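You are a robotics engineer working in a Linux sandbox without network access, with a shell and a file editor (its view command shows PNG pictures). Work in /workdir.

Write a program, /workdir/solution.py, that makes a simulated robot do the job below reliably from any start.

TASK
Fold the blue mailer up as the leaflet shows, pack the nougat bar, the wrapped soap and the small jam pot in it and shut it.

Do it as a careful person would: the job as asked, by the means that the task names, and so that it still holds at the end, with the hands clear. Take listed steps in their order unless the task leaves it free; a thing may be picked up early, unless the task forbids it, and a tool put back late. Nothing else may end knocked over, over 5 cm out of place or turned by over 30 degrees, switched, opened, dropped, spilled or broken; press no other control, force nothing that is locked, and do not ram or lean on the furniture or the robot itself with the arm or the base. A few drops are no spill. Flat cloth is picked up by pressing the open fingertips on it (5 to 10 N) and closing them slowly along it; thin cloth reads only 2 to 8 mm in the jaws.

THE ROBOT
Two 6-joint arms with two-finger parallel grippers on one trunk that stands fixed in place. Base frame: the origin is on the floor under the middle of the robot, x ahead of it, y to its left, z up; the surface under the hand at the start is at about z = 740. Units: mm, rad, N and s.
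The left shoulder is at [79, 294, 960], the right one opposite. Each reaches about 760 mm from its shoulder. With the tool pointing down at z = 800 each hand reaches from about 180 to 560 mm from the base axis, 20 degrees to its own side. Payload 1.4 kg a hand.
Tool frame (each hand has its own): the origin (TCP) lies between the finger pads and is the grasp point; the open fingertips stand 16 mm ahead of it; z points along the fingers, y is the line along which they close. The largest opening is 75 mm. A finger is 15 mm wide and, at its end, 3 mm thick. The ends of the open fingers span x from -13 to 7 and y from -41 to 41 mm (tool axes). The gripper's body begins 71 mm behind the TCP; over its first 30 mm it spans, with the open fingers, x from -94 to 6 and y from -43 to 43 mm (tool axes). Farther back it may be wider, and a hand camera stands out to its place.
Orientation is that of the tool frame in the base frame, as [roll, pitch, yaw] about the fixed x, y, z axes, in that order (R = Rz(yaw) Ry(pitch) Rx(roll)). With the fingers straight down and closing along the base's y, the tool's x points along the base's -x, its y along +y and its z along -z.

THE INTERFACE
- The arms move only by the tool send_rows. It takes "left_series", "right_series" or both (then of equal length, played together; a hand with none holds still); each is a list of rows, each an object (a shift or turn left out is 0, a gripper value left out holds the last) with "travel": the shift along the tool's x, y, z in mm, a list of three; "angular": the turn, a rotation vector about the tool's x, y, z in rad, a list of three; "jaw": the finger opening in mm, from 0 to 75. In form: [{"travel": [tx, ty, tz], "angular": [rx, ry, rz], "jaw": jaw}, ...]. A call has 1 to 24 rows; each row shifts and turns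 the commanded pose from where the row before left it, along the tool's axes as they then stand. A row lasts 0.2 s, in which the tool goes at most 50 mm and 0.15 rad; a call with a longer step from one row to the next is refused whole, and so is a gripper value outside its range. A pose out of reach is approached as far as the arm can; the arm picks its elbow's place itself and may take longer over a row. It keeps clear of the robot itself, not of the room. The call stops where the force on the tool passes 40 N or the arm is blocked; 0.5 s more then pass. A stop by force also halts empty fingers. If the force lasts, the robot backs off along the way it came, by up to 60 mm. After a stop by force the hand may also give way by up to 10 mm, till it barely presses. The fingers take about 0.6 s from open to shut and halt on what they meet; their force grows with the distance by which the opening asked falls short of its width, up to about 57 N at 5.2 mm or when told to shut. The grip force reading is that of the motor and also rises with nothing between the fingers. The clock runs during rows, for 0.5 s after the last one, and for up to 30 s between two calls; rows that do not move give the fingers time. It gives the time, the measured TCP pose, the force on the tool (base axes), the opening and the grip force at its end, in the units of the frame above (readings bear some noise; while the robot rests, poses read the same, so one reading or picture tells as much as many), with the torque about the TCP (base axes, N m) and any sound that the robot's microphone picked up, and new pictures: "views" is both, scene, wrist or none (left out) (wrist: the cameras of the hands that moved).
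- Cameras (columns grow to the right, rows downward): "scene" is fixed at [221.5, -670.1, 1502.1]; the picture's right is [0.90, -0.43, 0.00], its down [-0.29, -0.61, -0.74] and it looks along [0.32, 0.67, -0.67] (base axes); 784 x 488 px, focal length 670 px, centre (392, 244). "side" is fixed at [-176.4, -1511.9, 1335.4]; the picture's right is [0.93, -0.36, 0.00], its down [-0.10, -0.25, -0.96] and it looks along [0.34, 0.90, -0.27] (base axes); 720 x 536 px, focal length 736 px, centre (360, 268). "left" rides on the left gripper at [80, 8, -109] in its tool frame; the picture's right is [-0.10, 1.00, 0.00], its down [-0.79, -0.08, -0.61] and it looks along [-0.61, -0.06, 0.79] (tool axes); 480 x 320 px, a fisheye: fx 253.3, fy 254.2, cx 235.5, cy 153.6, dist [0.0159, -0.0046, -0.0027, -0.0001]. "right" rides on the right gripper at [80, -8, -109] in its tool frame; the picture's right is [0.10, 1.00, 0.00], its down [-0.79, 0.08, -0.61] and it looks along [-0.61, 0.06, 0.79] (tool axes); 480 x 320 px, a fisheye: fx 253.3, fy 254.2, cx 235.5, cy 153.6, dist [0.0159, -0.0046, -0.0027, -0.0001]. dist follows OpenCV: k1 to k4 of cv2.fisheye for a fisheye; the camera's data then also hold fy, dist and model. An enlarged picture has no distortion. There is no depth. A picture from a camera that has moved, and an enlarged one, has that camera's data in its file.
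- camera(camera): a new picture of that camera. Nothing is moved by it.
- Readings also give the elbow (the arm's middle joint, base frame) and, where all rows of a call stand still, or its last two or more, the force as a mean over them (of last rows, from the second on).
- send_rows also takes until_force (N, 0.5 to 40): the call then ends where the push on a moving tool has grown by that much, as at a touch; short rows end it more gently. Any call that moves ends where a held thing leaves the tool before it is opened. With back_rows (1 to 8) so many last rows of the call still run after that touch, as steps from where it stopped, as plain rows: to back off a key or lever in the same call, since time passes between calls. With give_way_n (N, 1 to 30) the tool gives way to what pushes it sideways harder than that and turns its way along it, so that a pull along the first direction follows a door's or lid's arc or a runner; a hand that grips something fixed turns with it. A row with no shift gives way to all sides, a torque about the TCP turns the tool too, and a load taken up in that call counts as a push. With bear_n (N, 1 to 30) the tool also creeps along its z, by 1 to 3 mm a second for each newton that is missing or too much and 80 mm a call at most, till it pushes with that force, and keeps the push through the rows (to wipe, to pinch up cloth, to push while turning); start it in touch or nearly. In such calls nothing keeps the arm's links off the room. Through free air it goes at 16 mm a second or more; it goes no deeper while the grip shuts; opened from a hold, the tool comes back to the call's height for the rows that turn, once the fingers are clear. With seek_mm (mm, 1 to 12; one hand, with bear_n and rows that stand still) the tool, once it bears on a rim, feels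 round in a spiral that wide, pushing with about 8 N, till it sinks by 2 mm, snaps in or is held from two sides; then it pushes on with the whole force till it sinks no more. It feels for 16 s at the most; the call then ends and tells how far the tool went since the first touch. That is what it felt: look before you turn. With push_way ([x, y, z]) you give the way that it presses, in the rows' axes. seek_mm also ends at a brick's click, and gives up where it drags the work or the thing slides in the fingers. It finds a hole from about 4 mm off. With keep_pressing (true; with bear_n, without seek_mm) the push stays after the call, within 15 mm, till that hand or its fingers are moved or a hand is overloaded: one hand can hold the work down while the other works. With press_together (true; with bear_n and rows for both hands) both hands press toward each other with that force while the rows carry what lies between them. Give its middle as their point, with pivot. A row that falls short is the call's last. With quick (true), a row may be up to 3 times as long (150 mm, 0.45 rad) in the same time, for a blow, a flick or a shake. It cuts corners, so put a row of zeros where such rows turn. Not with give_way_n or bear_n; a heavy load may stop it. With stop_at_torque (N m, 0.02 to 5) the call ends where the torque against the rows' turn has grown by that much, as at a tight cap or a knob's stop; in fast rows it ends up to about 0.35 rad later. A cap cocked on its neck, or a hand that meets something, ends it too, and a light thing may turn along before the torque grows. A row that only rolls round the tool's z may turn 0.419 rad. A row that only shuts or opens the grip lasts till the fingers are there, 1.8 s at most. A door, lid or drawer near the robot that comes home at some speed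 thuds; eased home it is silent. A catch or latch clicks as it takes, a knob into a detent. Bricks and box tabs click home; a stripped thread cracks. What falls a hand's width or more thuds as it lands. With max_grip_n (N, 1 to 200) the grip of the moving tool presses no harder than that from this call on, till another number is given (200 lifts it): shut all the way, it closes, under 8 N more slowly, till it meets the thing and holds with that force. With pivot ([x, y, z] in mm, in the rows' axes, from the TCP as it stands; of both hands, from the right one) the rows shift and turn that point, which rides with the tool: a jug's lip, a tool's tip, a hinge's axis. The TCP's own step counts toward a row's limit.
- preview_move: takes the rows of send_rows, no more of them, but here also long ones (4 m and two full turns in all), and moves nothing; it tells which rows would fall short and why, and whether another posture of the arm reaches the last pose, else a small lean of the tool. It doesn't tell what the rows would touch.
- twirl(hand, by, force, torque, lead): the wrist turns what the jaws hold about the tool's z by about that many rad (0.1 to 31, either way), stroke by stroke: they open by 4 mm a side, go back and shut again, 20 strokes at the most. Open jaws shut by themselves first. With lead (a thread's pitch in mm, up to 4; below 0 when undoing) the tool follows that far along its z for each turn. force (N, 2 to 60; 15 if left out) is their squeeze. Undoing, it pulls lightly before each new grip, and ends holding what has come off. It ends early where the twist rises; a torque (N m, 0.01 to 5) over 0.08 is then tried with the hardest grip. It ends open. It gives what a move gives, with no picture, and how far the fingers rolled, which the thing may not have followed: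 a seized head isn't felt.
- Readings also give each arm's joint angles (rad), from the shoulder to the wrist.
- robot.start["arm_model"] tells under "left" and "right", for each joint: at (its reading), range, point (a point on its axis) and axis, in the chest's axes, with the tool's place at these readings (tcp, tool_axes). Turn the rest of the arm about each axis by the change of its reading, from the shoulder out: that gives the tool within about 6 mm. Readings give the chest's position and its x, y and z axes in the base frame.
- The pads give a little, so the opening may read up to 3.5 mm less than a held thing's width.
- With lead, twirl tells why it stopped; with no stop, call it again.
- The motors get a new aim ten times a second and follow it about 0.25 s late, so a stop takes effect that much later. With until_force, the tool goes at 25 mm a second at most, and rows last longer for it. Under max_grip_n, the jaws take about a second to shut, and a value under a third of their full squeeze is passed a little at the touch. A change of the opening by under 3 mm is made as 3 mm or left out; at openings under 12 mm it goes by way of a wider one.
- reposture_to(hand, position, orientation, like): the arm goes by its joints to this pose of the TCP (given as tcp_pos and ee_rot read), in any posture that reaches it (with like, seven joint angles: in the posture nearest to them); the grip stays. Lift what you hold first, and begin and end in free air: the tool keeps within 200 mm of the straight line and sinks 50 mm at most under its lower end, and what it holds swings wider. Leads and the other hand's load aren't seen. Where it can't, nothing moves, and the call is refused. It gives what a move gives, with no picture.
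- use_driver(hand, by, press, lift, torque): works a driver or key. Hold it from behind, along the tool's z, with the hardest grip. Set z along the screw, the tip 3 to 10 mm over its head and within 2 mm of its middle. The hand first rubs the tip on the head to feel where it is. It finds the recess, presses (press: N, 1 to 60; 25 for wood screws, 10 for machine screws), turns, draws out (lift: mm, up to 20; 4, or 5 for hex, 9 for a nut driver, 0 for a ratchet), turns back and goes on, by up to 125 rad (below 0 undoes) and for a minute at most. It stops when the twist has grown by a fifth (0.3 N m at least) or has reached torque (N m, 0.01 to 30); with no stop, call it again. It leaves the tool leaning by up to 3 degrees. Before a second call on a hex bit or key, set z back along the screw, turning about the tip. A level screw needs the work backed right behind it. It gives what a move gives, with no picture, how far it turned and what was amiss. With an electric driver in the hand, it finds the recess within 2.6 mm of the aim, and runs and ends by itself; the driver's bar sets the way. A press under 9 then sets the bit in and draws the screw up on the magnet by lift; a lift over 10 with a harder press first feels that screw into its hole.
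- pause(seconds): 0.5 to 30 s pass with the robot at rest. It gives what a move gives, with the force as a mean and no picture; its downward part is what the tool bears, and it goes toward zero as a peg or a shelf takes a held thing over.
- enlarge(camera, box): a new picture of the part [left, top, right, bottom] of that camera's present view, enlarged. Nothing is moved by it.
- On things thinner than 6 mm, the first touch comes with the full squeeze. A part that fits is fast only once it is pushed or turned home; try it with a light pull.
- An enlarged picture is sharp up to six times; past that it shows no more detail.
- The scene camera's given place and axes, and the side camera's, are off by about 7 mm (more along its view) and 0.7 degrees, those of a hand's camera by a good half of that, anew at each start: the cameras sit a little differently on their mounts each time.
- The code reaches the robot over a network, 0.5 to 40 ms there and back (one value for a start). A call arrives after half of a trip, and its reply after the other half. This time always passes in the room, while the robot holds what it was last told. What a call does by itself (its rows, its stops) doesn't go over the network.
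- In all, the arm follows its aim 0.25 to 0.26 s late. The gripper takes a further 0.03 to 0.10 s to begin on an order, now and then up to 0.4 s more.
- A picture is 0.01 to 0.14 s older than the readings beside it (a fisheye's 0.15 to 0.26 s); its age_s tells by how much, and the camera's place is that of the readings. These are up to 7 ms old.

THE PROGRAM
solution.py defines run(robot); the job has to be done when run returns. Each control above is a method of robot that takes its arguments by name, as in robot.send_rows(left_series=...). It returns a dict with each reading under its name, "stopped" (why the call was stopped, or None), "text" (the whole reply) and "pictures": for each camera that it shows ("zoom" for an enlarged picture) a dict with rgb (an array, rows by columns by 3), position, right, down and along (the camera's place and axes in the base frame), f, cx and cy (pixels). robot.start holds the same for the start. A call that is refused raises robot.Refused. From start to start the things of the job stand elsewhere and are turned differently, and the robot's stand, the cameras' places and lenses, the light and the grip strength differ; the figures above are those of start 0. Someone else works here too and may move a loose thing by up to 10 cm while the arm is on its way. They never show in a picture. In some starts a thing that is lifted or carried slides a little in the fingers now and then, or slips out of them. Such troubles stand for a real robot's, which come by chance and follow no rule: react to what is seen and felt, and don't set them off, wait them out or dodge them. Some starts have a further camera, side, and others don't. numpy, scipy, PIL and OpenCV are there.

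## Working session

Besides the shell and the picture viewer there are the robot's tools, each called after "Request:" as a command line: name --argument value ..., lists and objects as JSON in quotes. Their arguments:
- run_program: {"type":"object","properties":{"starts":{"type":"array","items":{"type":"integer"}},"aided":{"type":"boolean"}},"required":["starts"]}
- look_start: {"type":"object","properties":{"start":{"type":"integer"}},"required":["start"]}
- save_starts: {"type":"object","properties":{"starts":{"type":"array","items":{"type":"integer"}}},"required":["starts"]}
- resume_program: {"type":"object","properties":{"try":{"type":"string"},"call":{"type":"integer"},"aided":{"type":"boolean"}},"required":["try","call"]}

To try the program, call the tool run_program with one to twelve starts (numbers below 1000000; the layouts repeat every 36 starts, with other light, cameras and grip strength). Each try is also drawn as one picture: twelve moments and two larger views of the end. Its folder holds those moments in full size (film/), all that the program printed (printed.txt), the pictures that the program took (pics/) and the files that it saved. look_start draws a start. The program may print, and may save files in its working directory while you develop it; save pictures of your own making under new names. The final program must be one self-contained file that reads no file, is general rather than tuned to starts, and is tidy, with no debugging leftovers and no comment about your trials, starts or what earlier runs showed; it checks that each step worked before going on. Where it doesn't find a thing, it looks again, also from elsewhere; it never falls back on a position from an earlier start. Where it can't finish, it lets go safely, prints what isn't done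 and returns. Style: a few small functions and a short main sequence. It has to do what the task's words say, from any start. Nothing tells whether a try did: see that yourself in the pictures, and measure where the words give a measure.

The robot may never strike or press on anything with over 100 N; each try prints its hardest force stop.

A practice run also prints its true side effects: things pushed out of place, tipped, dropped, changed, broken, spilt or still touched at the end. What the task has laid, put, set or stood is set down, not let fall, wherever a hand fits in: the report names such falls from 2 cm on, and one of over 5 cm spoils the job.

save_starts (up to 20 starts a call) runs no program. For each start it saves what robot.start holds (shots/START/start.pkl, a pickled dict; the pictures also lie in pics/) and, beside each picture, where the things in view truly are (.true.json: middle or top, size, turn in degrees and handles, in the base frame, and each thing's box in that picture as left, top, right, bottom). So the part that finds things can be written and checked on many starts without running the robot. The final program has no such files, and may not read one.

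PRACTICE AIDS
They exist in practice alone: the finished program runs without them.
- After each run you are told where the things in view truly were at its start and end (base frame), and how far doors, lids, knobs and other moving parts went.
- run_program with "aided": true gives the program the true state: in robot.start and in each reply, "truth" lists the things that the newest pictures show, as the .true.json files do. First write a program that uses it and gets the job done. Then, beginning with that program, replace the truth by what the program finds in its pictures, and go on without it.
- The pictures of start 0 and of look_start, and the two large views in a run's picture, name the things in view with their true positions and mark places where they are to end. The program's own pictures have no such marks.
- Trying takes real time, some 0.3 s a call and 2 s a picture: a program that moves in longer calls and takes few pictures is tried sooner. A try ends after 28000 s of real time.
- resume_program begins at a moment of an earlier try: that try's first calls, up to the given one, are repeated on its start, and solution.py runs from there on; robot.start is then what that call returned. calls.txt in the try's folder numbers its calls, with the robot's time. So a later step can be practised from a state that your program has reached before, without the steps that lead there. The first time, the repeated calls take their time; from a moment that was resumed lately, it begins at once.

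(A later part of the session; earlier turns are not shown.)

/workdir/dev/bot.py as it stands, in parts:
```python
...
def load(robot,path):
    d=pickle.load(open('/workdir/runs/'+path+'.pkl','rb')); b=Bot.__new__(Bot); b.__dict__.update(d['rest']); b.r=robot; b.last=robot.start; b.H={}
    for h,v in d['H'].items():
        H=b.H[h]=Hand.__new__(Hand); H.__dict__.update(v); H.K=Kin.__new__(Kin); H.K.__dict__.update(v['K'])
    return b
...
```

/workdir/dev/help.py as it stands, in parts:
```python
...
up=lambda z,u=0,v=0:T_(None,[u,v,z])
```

View /workdir/tmp/a.png

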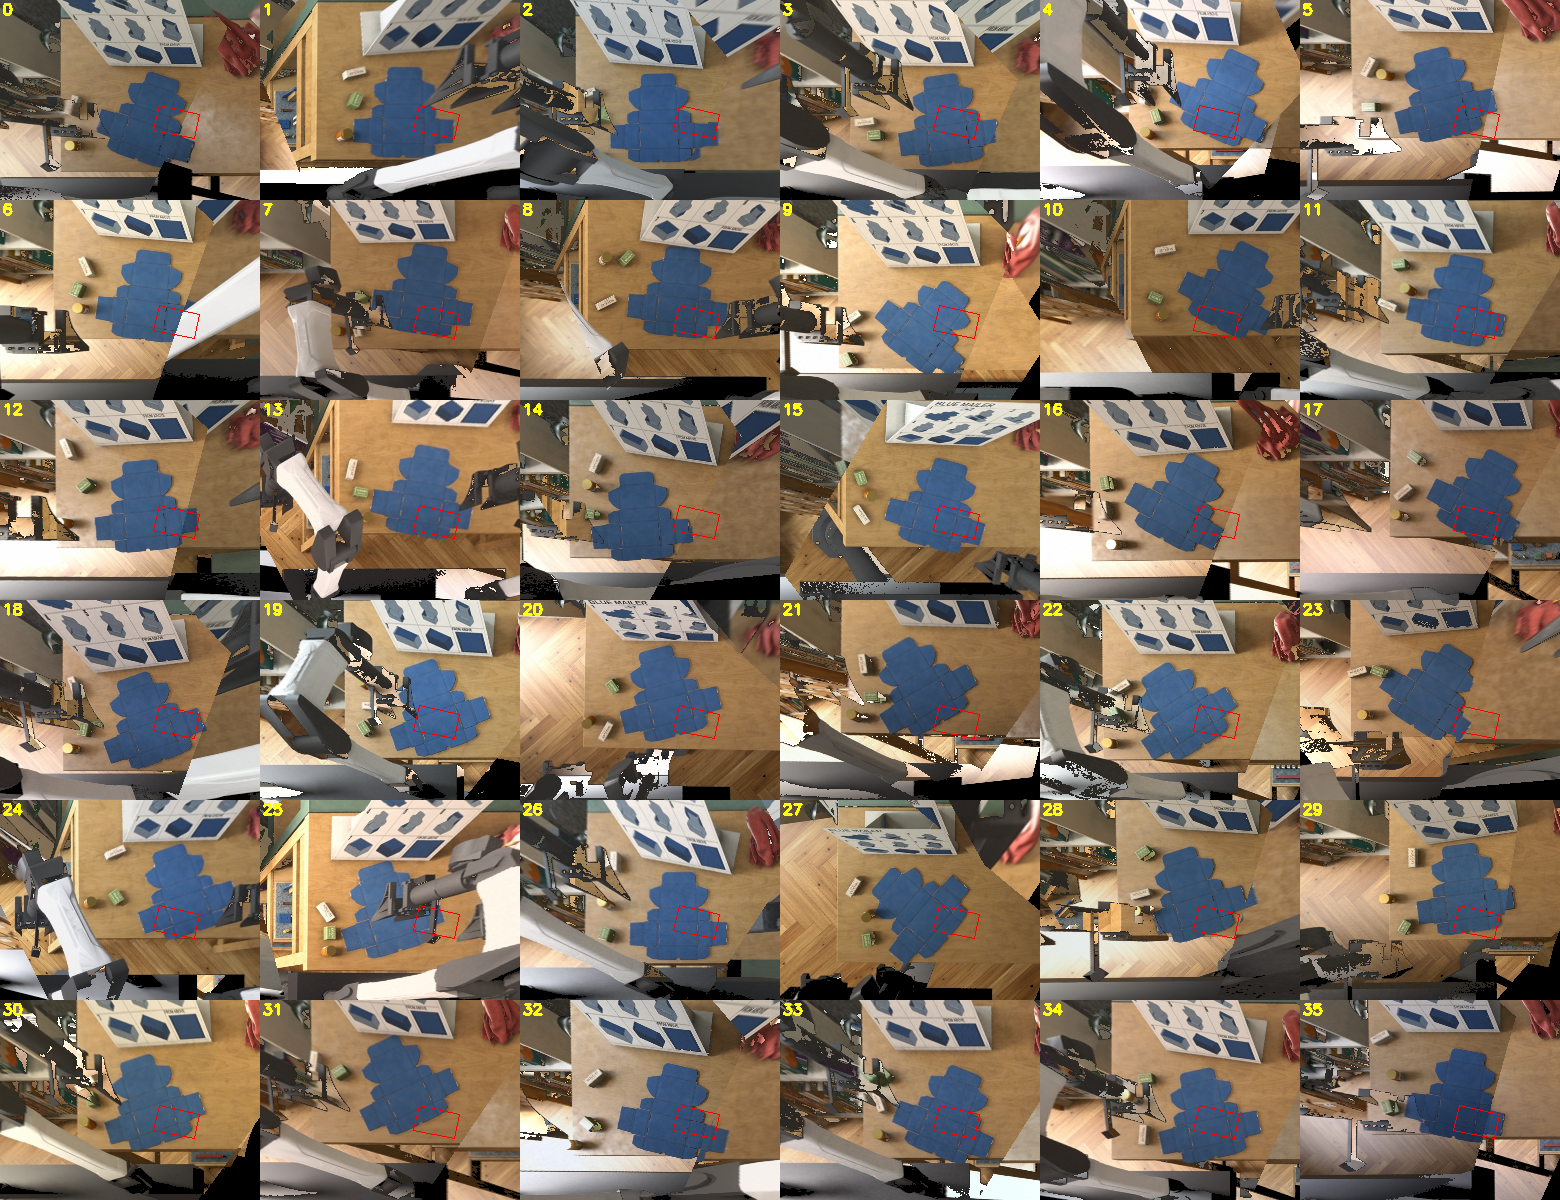

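```bash
cd /workdir
mkdir -p src; cat > src/a_geom.py <<'E'
"""Folds the blue mailer, packs the nougat bar, the soap and the jam pot in it and shuts it.

Lengths are in mm, angles in degrees (joints in rad) and poses are 4 x 4 matrices. The mailer's frame
has its origin in the middle of the base panel, U toward the lid, V to the left and Z up.
"""
import re

import cv2
import numpy as np
from numpy.linalg import norm
from scipy.spatial.transform import Rotation

LEFT, RIGHT = 'left', 'right'
SIDE = {LEFT: 1, RIGHT: -1}
OTHER = {LEFT: RIGHT, RIGHT: LEFT}
U, V, Z = np.eye(3)
TABLE = 740.
CARD = 2.5


class Stuck(Exception):
    """A step of the job could not be done."""


# ---------------------------------------------------------------- poses

def vec(*values):
    return np.array(values, float)


def sin(angle):
    return np.sin(np.radians(angle))


def cos(angle):
    return np.cos(np.radians(angle))


def heading(way):
    return np.degrees(np.arctan2(way[1], way[0]))


def rot(axis, angle):
    return cv2.Rodrigues(axis * np.radians(angle))[0]


def rotvec(turn):
    return Rotation.from_matrix(turn[:3, :3]).as_rotvec()


def pose(turn=np.eye(3), place=(0, 0, 0)):
    result = np.eye(4)
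    result[:3, :3], result[:3, 3] = turn, place
    return result


def shift(x=0, y=0, z=0):
    return pose(place=(x, y, z))


def inv(frame):
    return pose(frame[:3, :3].T, -frame[:3, :3].T @ frame[:3, 3])


def apply(frame, points):
    return np.asarray(points, float) @ frame[:3, :3].T + frame[:3, 3]


def about(point, axis, angle):
    turn = rot(axis, angle)
    return pose(turn, point - turn @ point)


def twist(frame):
    """A small pose as six numbers: the turn as mm of arc at 200 mm, and the shift."""
    return np.r_[200 * rotvec(frame), frame[:3, 3]]


def untwist(x):
    return pose(cv2.Rodrigues(x[:3] / 200)[0], x[3:6])


def blend(a, b, part):
    step = twist(inv(a) @ b)
    return a @ untwist(step * part)


def steps_between(a, b, step, turn):
    x = twist(inv(a) @ b)
    return max(1, int(np.ceil(max(norm(x[3:]) / step, np.degrees(norm(x[:3]) / 200) / turn))))


def on_table(x, y, yaw):
    return pose(rot(Z, yaw), (x, y, TABLE + CARD / 2))


def least_squares(residual, x, rounds):
    """Gauss-Newton; gives the solution and its information matrix."""
    for _ in range(rounds):
        r = residual(x)
        jac = np.stack([(residual(x + .01 * d) - r) / .01 for d in np.eye(len(x))], 1)
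        x = x - np.linalg.lstsq(jac, r, rcond=None)[0]
    return x, jac.T @ jac


# ---------------------------------------------------------------- the mailer's shape

def mailer_panels():
    """name: (parent, a point of the crease, the crease's axis, outline), all as in the flat blank."""
    panels = {
        'base': (None, None, None, [(-56.5, -93.3), (56.5, -93.3), (56.5, 93.3), (-56.5, 93.3)]),
        'front': ('base', -56.5 * U, V, [(-56.5, -91), (-56.5, 91), (-117.7, 91), (-117.7, 10), (-111, 8),
                                         (-107.5, 0), (-111, -8), (-117.7, -10), (-117.7, -91)]),
        'back': ('base', 56.5 * U, -V, [(56.5, -91), (117.7, -91), (117.7, 91), (56.5, 91)]),
        'lid': ('back', 117.7 * U, -V, [(117.7, -82), (227.5, -82), (227.5, 82), (117.7, 82)]),
        'tuck': ('lid', 227.5 * U, -V, [(227.5, -78), (262, -78), (270, -76), (277, -71), (281, -64), (282.5, -57),
                                        (282.5, 57), (281, 64), (277, 71), (270, 76), (262, 78), (227.5, 78)])}
    ear = [(60.3, 89.9), (115.3, 89.9), (113.5, 118), (100, 143.3), (64, 143.3), (60.3, 139.5)]
    for hand, s in SIDE.items():
        for name, parent, crease, outline in (
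                ('front ear', 'front', 89.9, [(-u, v) for u, v in ear]),
                ('back ear', 'back', 89.9, ear),
                ('outer', 'base', 93.3, [(-56.5, 93.3), (56.5, 93.3), (58, 98), (58, 154.3), (-58, 154.3), (-58, 98)]),
                ('top', hand + ' outer', 154.3, [(-54, 154.3), (54, 154.3), (54, 161.1), (-54, 161.1)]),
                ('inner', hand + ' top', 161.1, [(-54, 161.1), (54, 161.1), (51, 221.3), (-51, 221.3)]),
                ('wing', 'lid', 82, [(121, 82), (221, 82), (202.5, 135), (167, 135), (147, 122.5), (132, 108.5),
                                     (124, 96)])):
            panels[f'{hand} {name}'] = (parent, s * crease * V, s * U, [(u, s * v) for u, v in outline])
    return panels


PANELS = mailer_panels()


def panel_frames(folds):
    """Where each panel of the flat blank gets to when the creases are folded by these angles."""
    frames = {'base': np.eye(4)}
    for name, (parent, point, axis, _) in PANELS.items():
        if parent:
            frames[name] = frames[parent] @ about(point, axis, folds[name]) if name in folds else frames[parent]
    return frames


def panel(name, **folds):
    return panel_frames(folds)[name]


def inside(outline, points):
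    a = np.asarray(outline, float)
    b = np.roll(a, -1, 0)
    x, y = points[:, :1], points[:, 1:2]
    crossing = a[:, 0] + (b[:, 0] - a[:, 0]) * (y - a[:, 1]) / (b[:, 1] - a[:, 1] + 1e-12)
    return (((a[:, 1] > y) != (b[:, 1] > y)) & (x < crossing)).sum(1) % 2 == 1


def edge_points():
    """Points along all outlines: their panel, place, outward way and whether the card is cut there."""
    owner, places, ways = [], [], []
    for index, (*_, outline) in enumerate(PANELS.values()):
        corners = np.c_[outline, np.zeros(len(outline))]
        for a, b in zip(corners, np.roll(corners, -1, 0)):
            count = int(norm(b - a) // 5)
            out = np.cross(b - a, Z) / norm(b - a)
            out = -out if inside(outline, ((a + b) / 2 + .3 * out)[None])[0] else out
            owner += [index] * count
            places += [a + (b - a) * (k + .5) / count for k in range(count)]
            ways += [out] * count
    places, ways = np.array(places), np.array(ways)
    joined = np.any([inside(outline, places + .8 * ways) for *_, outline in PANELS.values()], 0)
    return np.array(owner), places, ways, ~joined


EDGE_PANEL, EDGE_PLACE, EDGE_OUT, EDGE_CUT = edge_points()


E
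cat > src/b_vision.py <<'E'
# ---------------------------------------------------------------- seeing the mailer

def camera_pose(picture):
    return pose(np.stack([picture['right'], picture['down'], picture['along']], 1), picture['position'])


def project(picture, camera, points):
    x, y, z = np.moveaxis(apply(inv(camera), points), -1, 0)
    if picture.get('model') == 'fisheye':
        r = np.maximum(np.hypot(x, y), 1e-9)
        t = np.arctan2(r, z)
        scale = t * np.polyval([*picture['dist'][::-1], 1], t * t) / r
    else:
        scale = 1 / np.maximum(z, 1e-3)
    return np.stack([picture['cx'] + picture['f'] * x * scale,
                     picture['cy'] + picture.get('fy', picture['f']) * y * scale], -1)


def smooth(picture, sigma=.6):
    return cv2.GaussianBlur(picture['rgb'].astype('f4'), (0, 0), sigma)


def sample(image, pixels):
    pixels = np.asarray(pixels, 'f4') - .5
    return cv2.remap(image, pixels[..., 0], pixels[..., 1], cv2.INTER_LINEAR, borderMode=cv2.BORDER_REPLICATE)


def in_picture(image, pixels):
    return np.all((pixels > 2) & (pixels < vec(*image.shape[1::-1]) - 2), -1)


def blueness(colours):
    return (colours[..., 2] - colours[..., 0]) / (colours.sum(-1) + 30)


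def plan_view(picture, camera, corner, shape, cell, height):
    """The picture laid on a level grid (rows along y, columns along x), and where it covers the grid."""
    x, y = np.meshgrid(corner[0] + cell * np.arange(shape[1]), corner[1] + cell * np.arange(shape[0]))
    points = np.stack([x, y, np.full(shape, TABLE + height)], -1)
    pixels = project(picture, camera, points)
    rays = points - camera[:3, 3]
    seen = (rays @ camera[:3, 2] > .3 * norm(rays, axis=-1)) & in_picture(picture['rgb'], pixels)
    return sample(smooth(picture), pixels), seen


def find_blank(views, yaws):
    """The rough pose of the flat blank, by matching its silhouette with the blue in the pictures."""
    corner, cell = vec(-150, -850), 5
    evidence = np.zeros((300, 240), 'f4')
    for picture, camera in views:
        colours, seen = plan_view(picture, camera, corner, evidence.shape, cell, CARD)
        evidence += seen * ((blueness(colours) > .1) * 1. - (blueness(colours) < -.08))
    matches = []
    for yaw in yaws:
        shape = np.zeros((133, 133), 'u1')
        for *_, outline in PANELS.values():
            cv2.fillPoly(shape, [np.int32((outline @ rot(Z, yaw)[:2, :2].T / cell + 66) * 16)], 1, shift=4)
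        template = np.float32(2. * shape - cv2.dilate(shape, np.ones((9, 9), 'u1')))
        _, score, _, place = cv2.minMaxLoc(cv2.matchTemplate(evidence, template, cv2.TM_CCORR))
        matches.append((score / shape.sum(), *(corner + cell * (vec(*place) + 66)), yaw))
    score, *best = max(matches)
    return on_table(*best) if score > .15 else None


def first_hit(frames, eye, points):
    """For the ray from the eye to each point, the part of that way at which it first meets a panel."""
    nearest = np.full(len(points), np.inf)
    for name, frame in frames.items():
        start = apply(inv(frame), eye)
        way = apply(inv(frame), points) - start
        part = -start[2] / (way[:, 2] + 1e-9)
        hit = (part > 0) & inside(PANELS[name][3], start + way * part[:, None])
        nearest = np.where(hit, np.minimum(nearest, part), nearest)
    return nearest


def on_panels(folds, owner, points):
    frames = np.array(list(panel_frames(folds).values()))[owner]
    return np.einsum('nij,nj->ni', frames[:, :3, :3], points) + frames[:, :3, 3]


def visible_edges(picture, view, folds):
    """The edge points at which a blue face is seen to end on its brown cut or on the background."""
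    frames, eye = panel_frames(folds), view[:3, 3]
    ray = np.array([apply(inv(frame), eye) for frame in frames.values()])[EDGE_PANEL] - EDGE_PLACE
    distance = norm(ray, axis=1)
    points = EDGE_PLACE + np.sign(ray[:, 2:]) * Z * CARD / 2
    places = on_panels(folds, EDGE_PANEL, points)
    cut_pixels = CARD * (ray * EDGE_OUT).sum(1) / distance ** 2 * picture['f']
    alone = np.isinf(first_hit(frames, eye, on_panels(folds, EDGE_PANEL, points + 5 * EDGE_OUT)))
    return points, ((abs(ray[:, 2]) > .15 * distance) & (first_hit(frames, eye, places) > 1 - 1 / distance)
                    & (alone | EDGE_CUT & (cut_pixels > 1.3)) & ((places - eye) @ view[:3, 2] > .4 * distance)
                    & in_picture(picture['rgb'], project(picture, view, places)))


def find_edges(image, pixels, outward, reach):
    """Along each outward line, the nearest clear change from blue to a warm colour."""
    offsets = np.arange(-reach - 2.5, reach + 2.51, .5)
    lines = pixels[:, None] + outward[:, None] * offsets[:, None]
    colours = sample(image, lines)
    blue, valid = blueness(colours), in_picture(image, lines)
    beyond = np.minimum(blue[:, 7:-3], blue[:, 10:])
    clear = (blue[:, :-10] > .07) & (beyond < np.minimum(.02, blue[:, :-10] - .12)) & valid[:, :-10] & valid[:, 10:]
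    score = clear * np.minimum(blue[:, 3:-7] - blue[:, 7:-3], 1) * (1 - .6 * abs(offsets[5:-5]) / reach)
    best = score.argmax(1)
    level = np.take_along_axis(colours[..., 2] - colours[..., 0], best[:, None] + np.arange(11), 1)
    level = np.minimum.accumulate(level, 1)
    share = (level - level[:, -1:]) / (level[:, :1] - level[:, -1:] + 1e-6)
    return pixels + outward * (offsets[best] + .5 * (share.sum(1) - .5))[:, None], score.max(1) > .03


def fit_mailer(picture, view, folds, spread, loose, reaches=(18, 12, 8, 5, 3, 3)):
    """Refines the camera's pose in the mailer's frame and the loose folds, by the edges in one picture.

    spread says how far the mailer's pose may be off (as a twist), loose the same for each fold.
    Gives the number of edge points that agree, the view, the folds and the view's information matrix.
    """
    image, names, x = smooth(picture), list(loose), np.zeros(6 + len(loose))

    def state(x):
        return view @ untwist(x), {**folds, **{n: folds.get(n, 0) + d for n, d in zip(names, x[6:])}}

    def pixels(x, owner, points):
        camera, angles = state(x)
        return project(picture, camera, on_panels(angles, owner, points))

    for reach in reaches:
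        points, seen = visible_edges(picture, *state(x))
        owner, points, out = EDGE_PANEL[seen], points[seen], EDGE_OUT[seen]
        if len(points) < 25:
            return 0, view, folds, None
        here = pixels(x, owner, points)
        normal = (pixels(x, owner, points + np.cross(out, Z)) - here)[:, ::-1] * (1, -1)
        normal *= np.sign(((pixels(x, owner, points + out) - here) * normal).sum(1))[:, None]
        normal /= norm(normal, axis=1)[:, None] + 1e-9
        targets, found = find_edges(image, here, normal, reach)

        def error(x):
            return ((pixels(x, owner, points) - targets) * normal).sum(1)[found]

        def prior(x):
            return np.r_[twist(view @ inv(state(x)[0])) / spread, x[6:] / vec(*loose.values())]

        for _ in range(3):
            weight = 1 / np.hypot(1, error(x) / max(.6, reach / 5)) ** 1.5
            x, information = least_squares(lambda x: np.r_[weight * error(x), 2 * prior(x)], x, 1)
    return (abs(error(x)) < 1).sum(), *state(x), information[:6, :6]


def find_tips(picture, camera, opening):
    """How far the fingertips, seen against the blue card, lie from their nominal places (tool axes)."""
    blue, found = blueness(smooth(picture, 1)), []
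    tips = np.array([(5, s * (opening / 2 + 1.5), 13.6) for s in (-1, 1)])
    for column, row in project(picture, camera, tips).astype(int):
        left, top = max(0, column - 55), max(0, row - 55)
        window = blue[top:row + 75, left:column + 55]
        dark = np.uint8(window < .55 * np.median(window[:12]))
        labels = cv2.connectedComponents(cv2.morphologyEx(dark, cv2.MORPH_OPEN, np.ones((3, 3), 'u1')))[1]
        if not labels[-1].any():
            return None
        rows, columns = np.nonzero(labels == np.bincount(labels[-1])[1:].argmax() + 1)
        found.append((left + columns[rows < rows.min() + 5].mean() + .5, top + rows.min()))

    def error(x):
        return (project(picture, camera, tips + x) - found).ravel()

    offset = least_squares(error, np.zeros(3), 3)[0]
    return offset if abs(error(offset)).max() < 3 and norm(offset) < 14 else None


E
cat > tmp/v1.py <<'E'
import pickle,time,json
for f in('a_geom','b_vision'): exec(open(f'/workdir/src/{f}.py').read())
np.set_printoptions(precision=1,suppress=True,linewidth=200)
L=pickle.load(open('tmp/lay2.pkl','rb'))
for i in range(0,36,3):
    st=pickle.load(open(f'shots/{i}/start.pkl','rb')); t=time.time(); P=st['pictures']
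    B=find_blank([(c,camera_pose(c)) for c in P.values()],range(-70,71,3)); m=L[i]['blue mailer']; o=f'{i} {B[:2,3]-m[0][:2]} {(heading(B[:,0])-m[1]-90+180)%360-180:.0f} {time.time()-t:.1f}s'
    for h in(LEFT,RIGHT):
        c=P[h]; C=camera_pose(c); B1=find_blank([(c,C)],heading(B[:,0])+np.arange(-10,11,2)); t=time.time()
        if B1 is None: o+=' none'; continue
        n,view,_,I=fit_mailer(c,inv(B1)@C,{},vec(40,40,40,40,40,40),{}); o+=f' | {n}/{visible_edges(c,view,{})[1].sum()} {twist(inv(C)@on_table(*m[0][:2],m[1]+90)@view)} {time.time()-t:.1f}s'
    print(o)
E
python3 tmp/v1.py
```

```text
0 [-11. -16.] 0 0.1s | 229/273 [ 1.8 -6.7  4.2  7.   6.9 -1.8] 0.1s | 230/263 [-14.3  -1.4  11.2  13.3 -11.1  -7.6] 0.1s
3 [-1. -5.] -1 0.1s | 228/299 [-3.9 11.3  5.9 -4.2 -5.1  0.3] 0.1s | 199/236 [-1.2 -9.2  1.5  6.6  0.9 -0.2] 0.1s
6 [ -2. -12.] 3 0.1s | 114/133 [-4.2  3.  -4.4 -5.  -8.2 -0.8] 0.1s | 274/330 [-3.9  6.8  6.6  1.1 -6.  -7.3] 0.1s
9 [2. 0.] 1 0.1s | 173/187 [ 0.9  2.1 -3.   4.2  2.  -6.5] 0.1s | 226/262 [  3.2 -10.2  -2.2  -3.6   7.7   5.6] 0.1s
12 [ 8. -7.] 0 0.1s | 243/332 [ 6.9  2.6 -1.5  3.2  1.2 -1.8] 0.1s | 282/332 [ 1.6 -1.6  1.4  4.9 -2.9 -8.1] 0.1s
15 [10.  7.] -1 0.1s | 165/181 [  6.9  -0.2  14.6   3.    4.5 -11. ] 0.1s | 248/298 [-12.4  -6.9  19.3   9.   -5.8  -6.9] 0.1s
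18 [-1.  2.] 0 0.1s | 199/271 [ 4.1  0.4 14.9  1.6  4.8 -1.8] 0.1s | 212/252 [ -1.9   8.8 -11.8   1.7  -3.6   7.6] 0.1s
21 [8. 8.] 1 0.1s | 237/330 [-2.9  1.5  9.1  4.2  0.6 -3.8] 0.1s | 263/330 [ 4.6 -7.9 -0.5  4.3  0.7  9.5] 0.1s
24 [-3.  6.] 1 0.1s | 164/168 [11.1 -5.1 -2.   4.7  7.2  3.1] 0.1s | 279/330 [-4.2 -6.9 -1.   6.9 -1.7 -2.9] 0.1s
27 [-4.  1.] 0 0.1s | 277/326 [-6.3  2.  -2.4 -1.6 -5.8 -5.2] 0.1s | 235/300 [ -3.6 -12.2   2.6  12.5  -2.6   3.8] 0.1s
30 [-1.  0.] -1 0.1s | 253/330 [-4.7  1.4 -4.6 -3.1 -5.7 -3.1] 0.1s | 262/332 [-4.7  3.3  1.6  1.  -1.7 -2.5] 0.1s
33 [ 8. 18.] 0 0.1s | 150/169 [ -0.3 -12.6  11.6   8.4   1.    1.8] 0.1s | 226/254 [-13.9  -4.8   9.   12.4  -9.1   1.5] 0.1s
```

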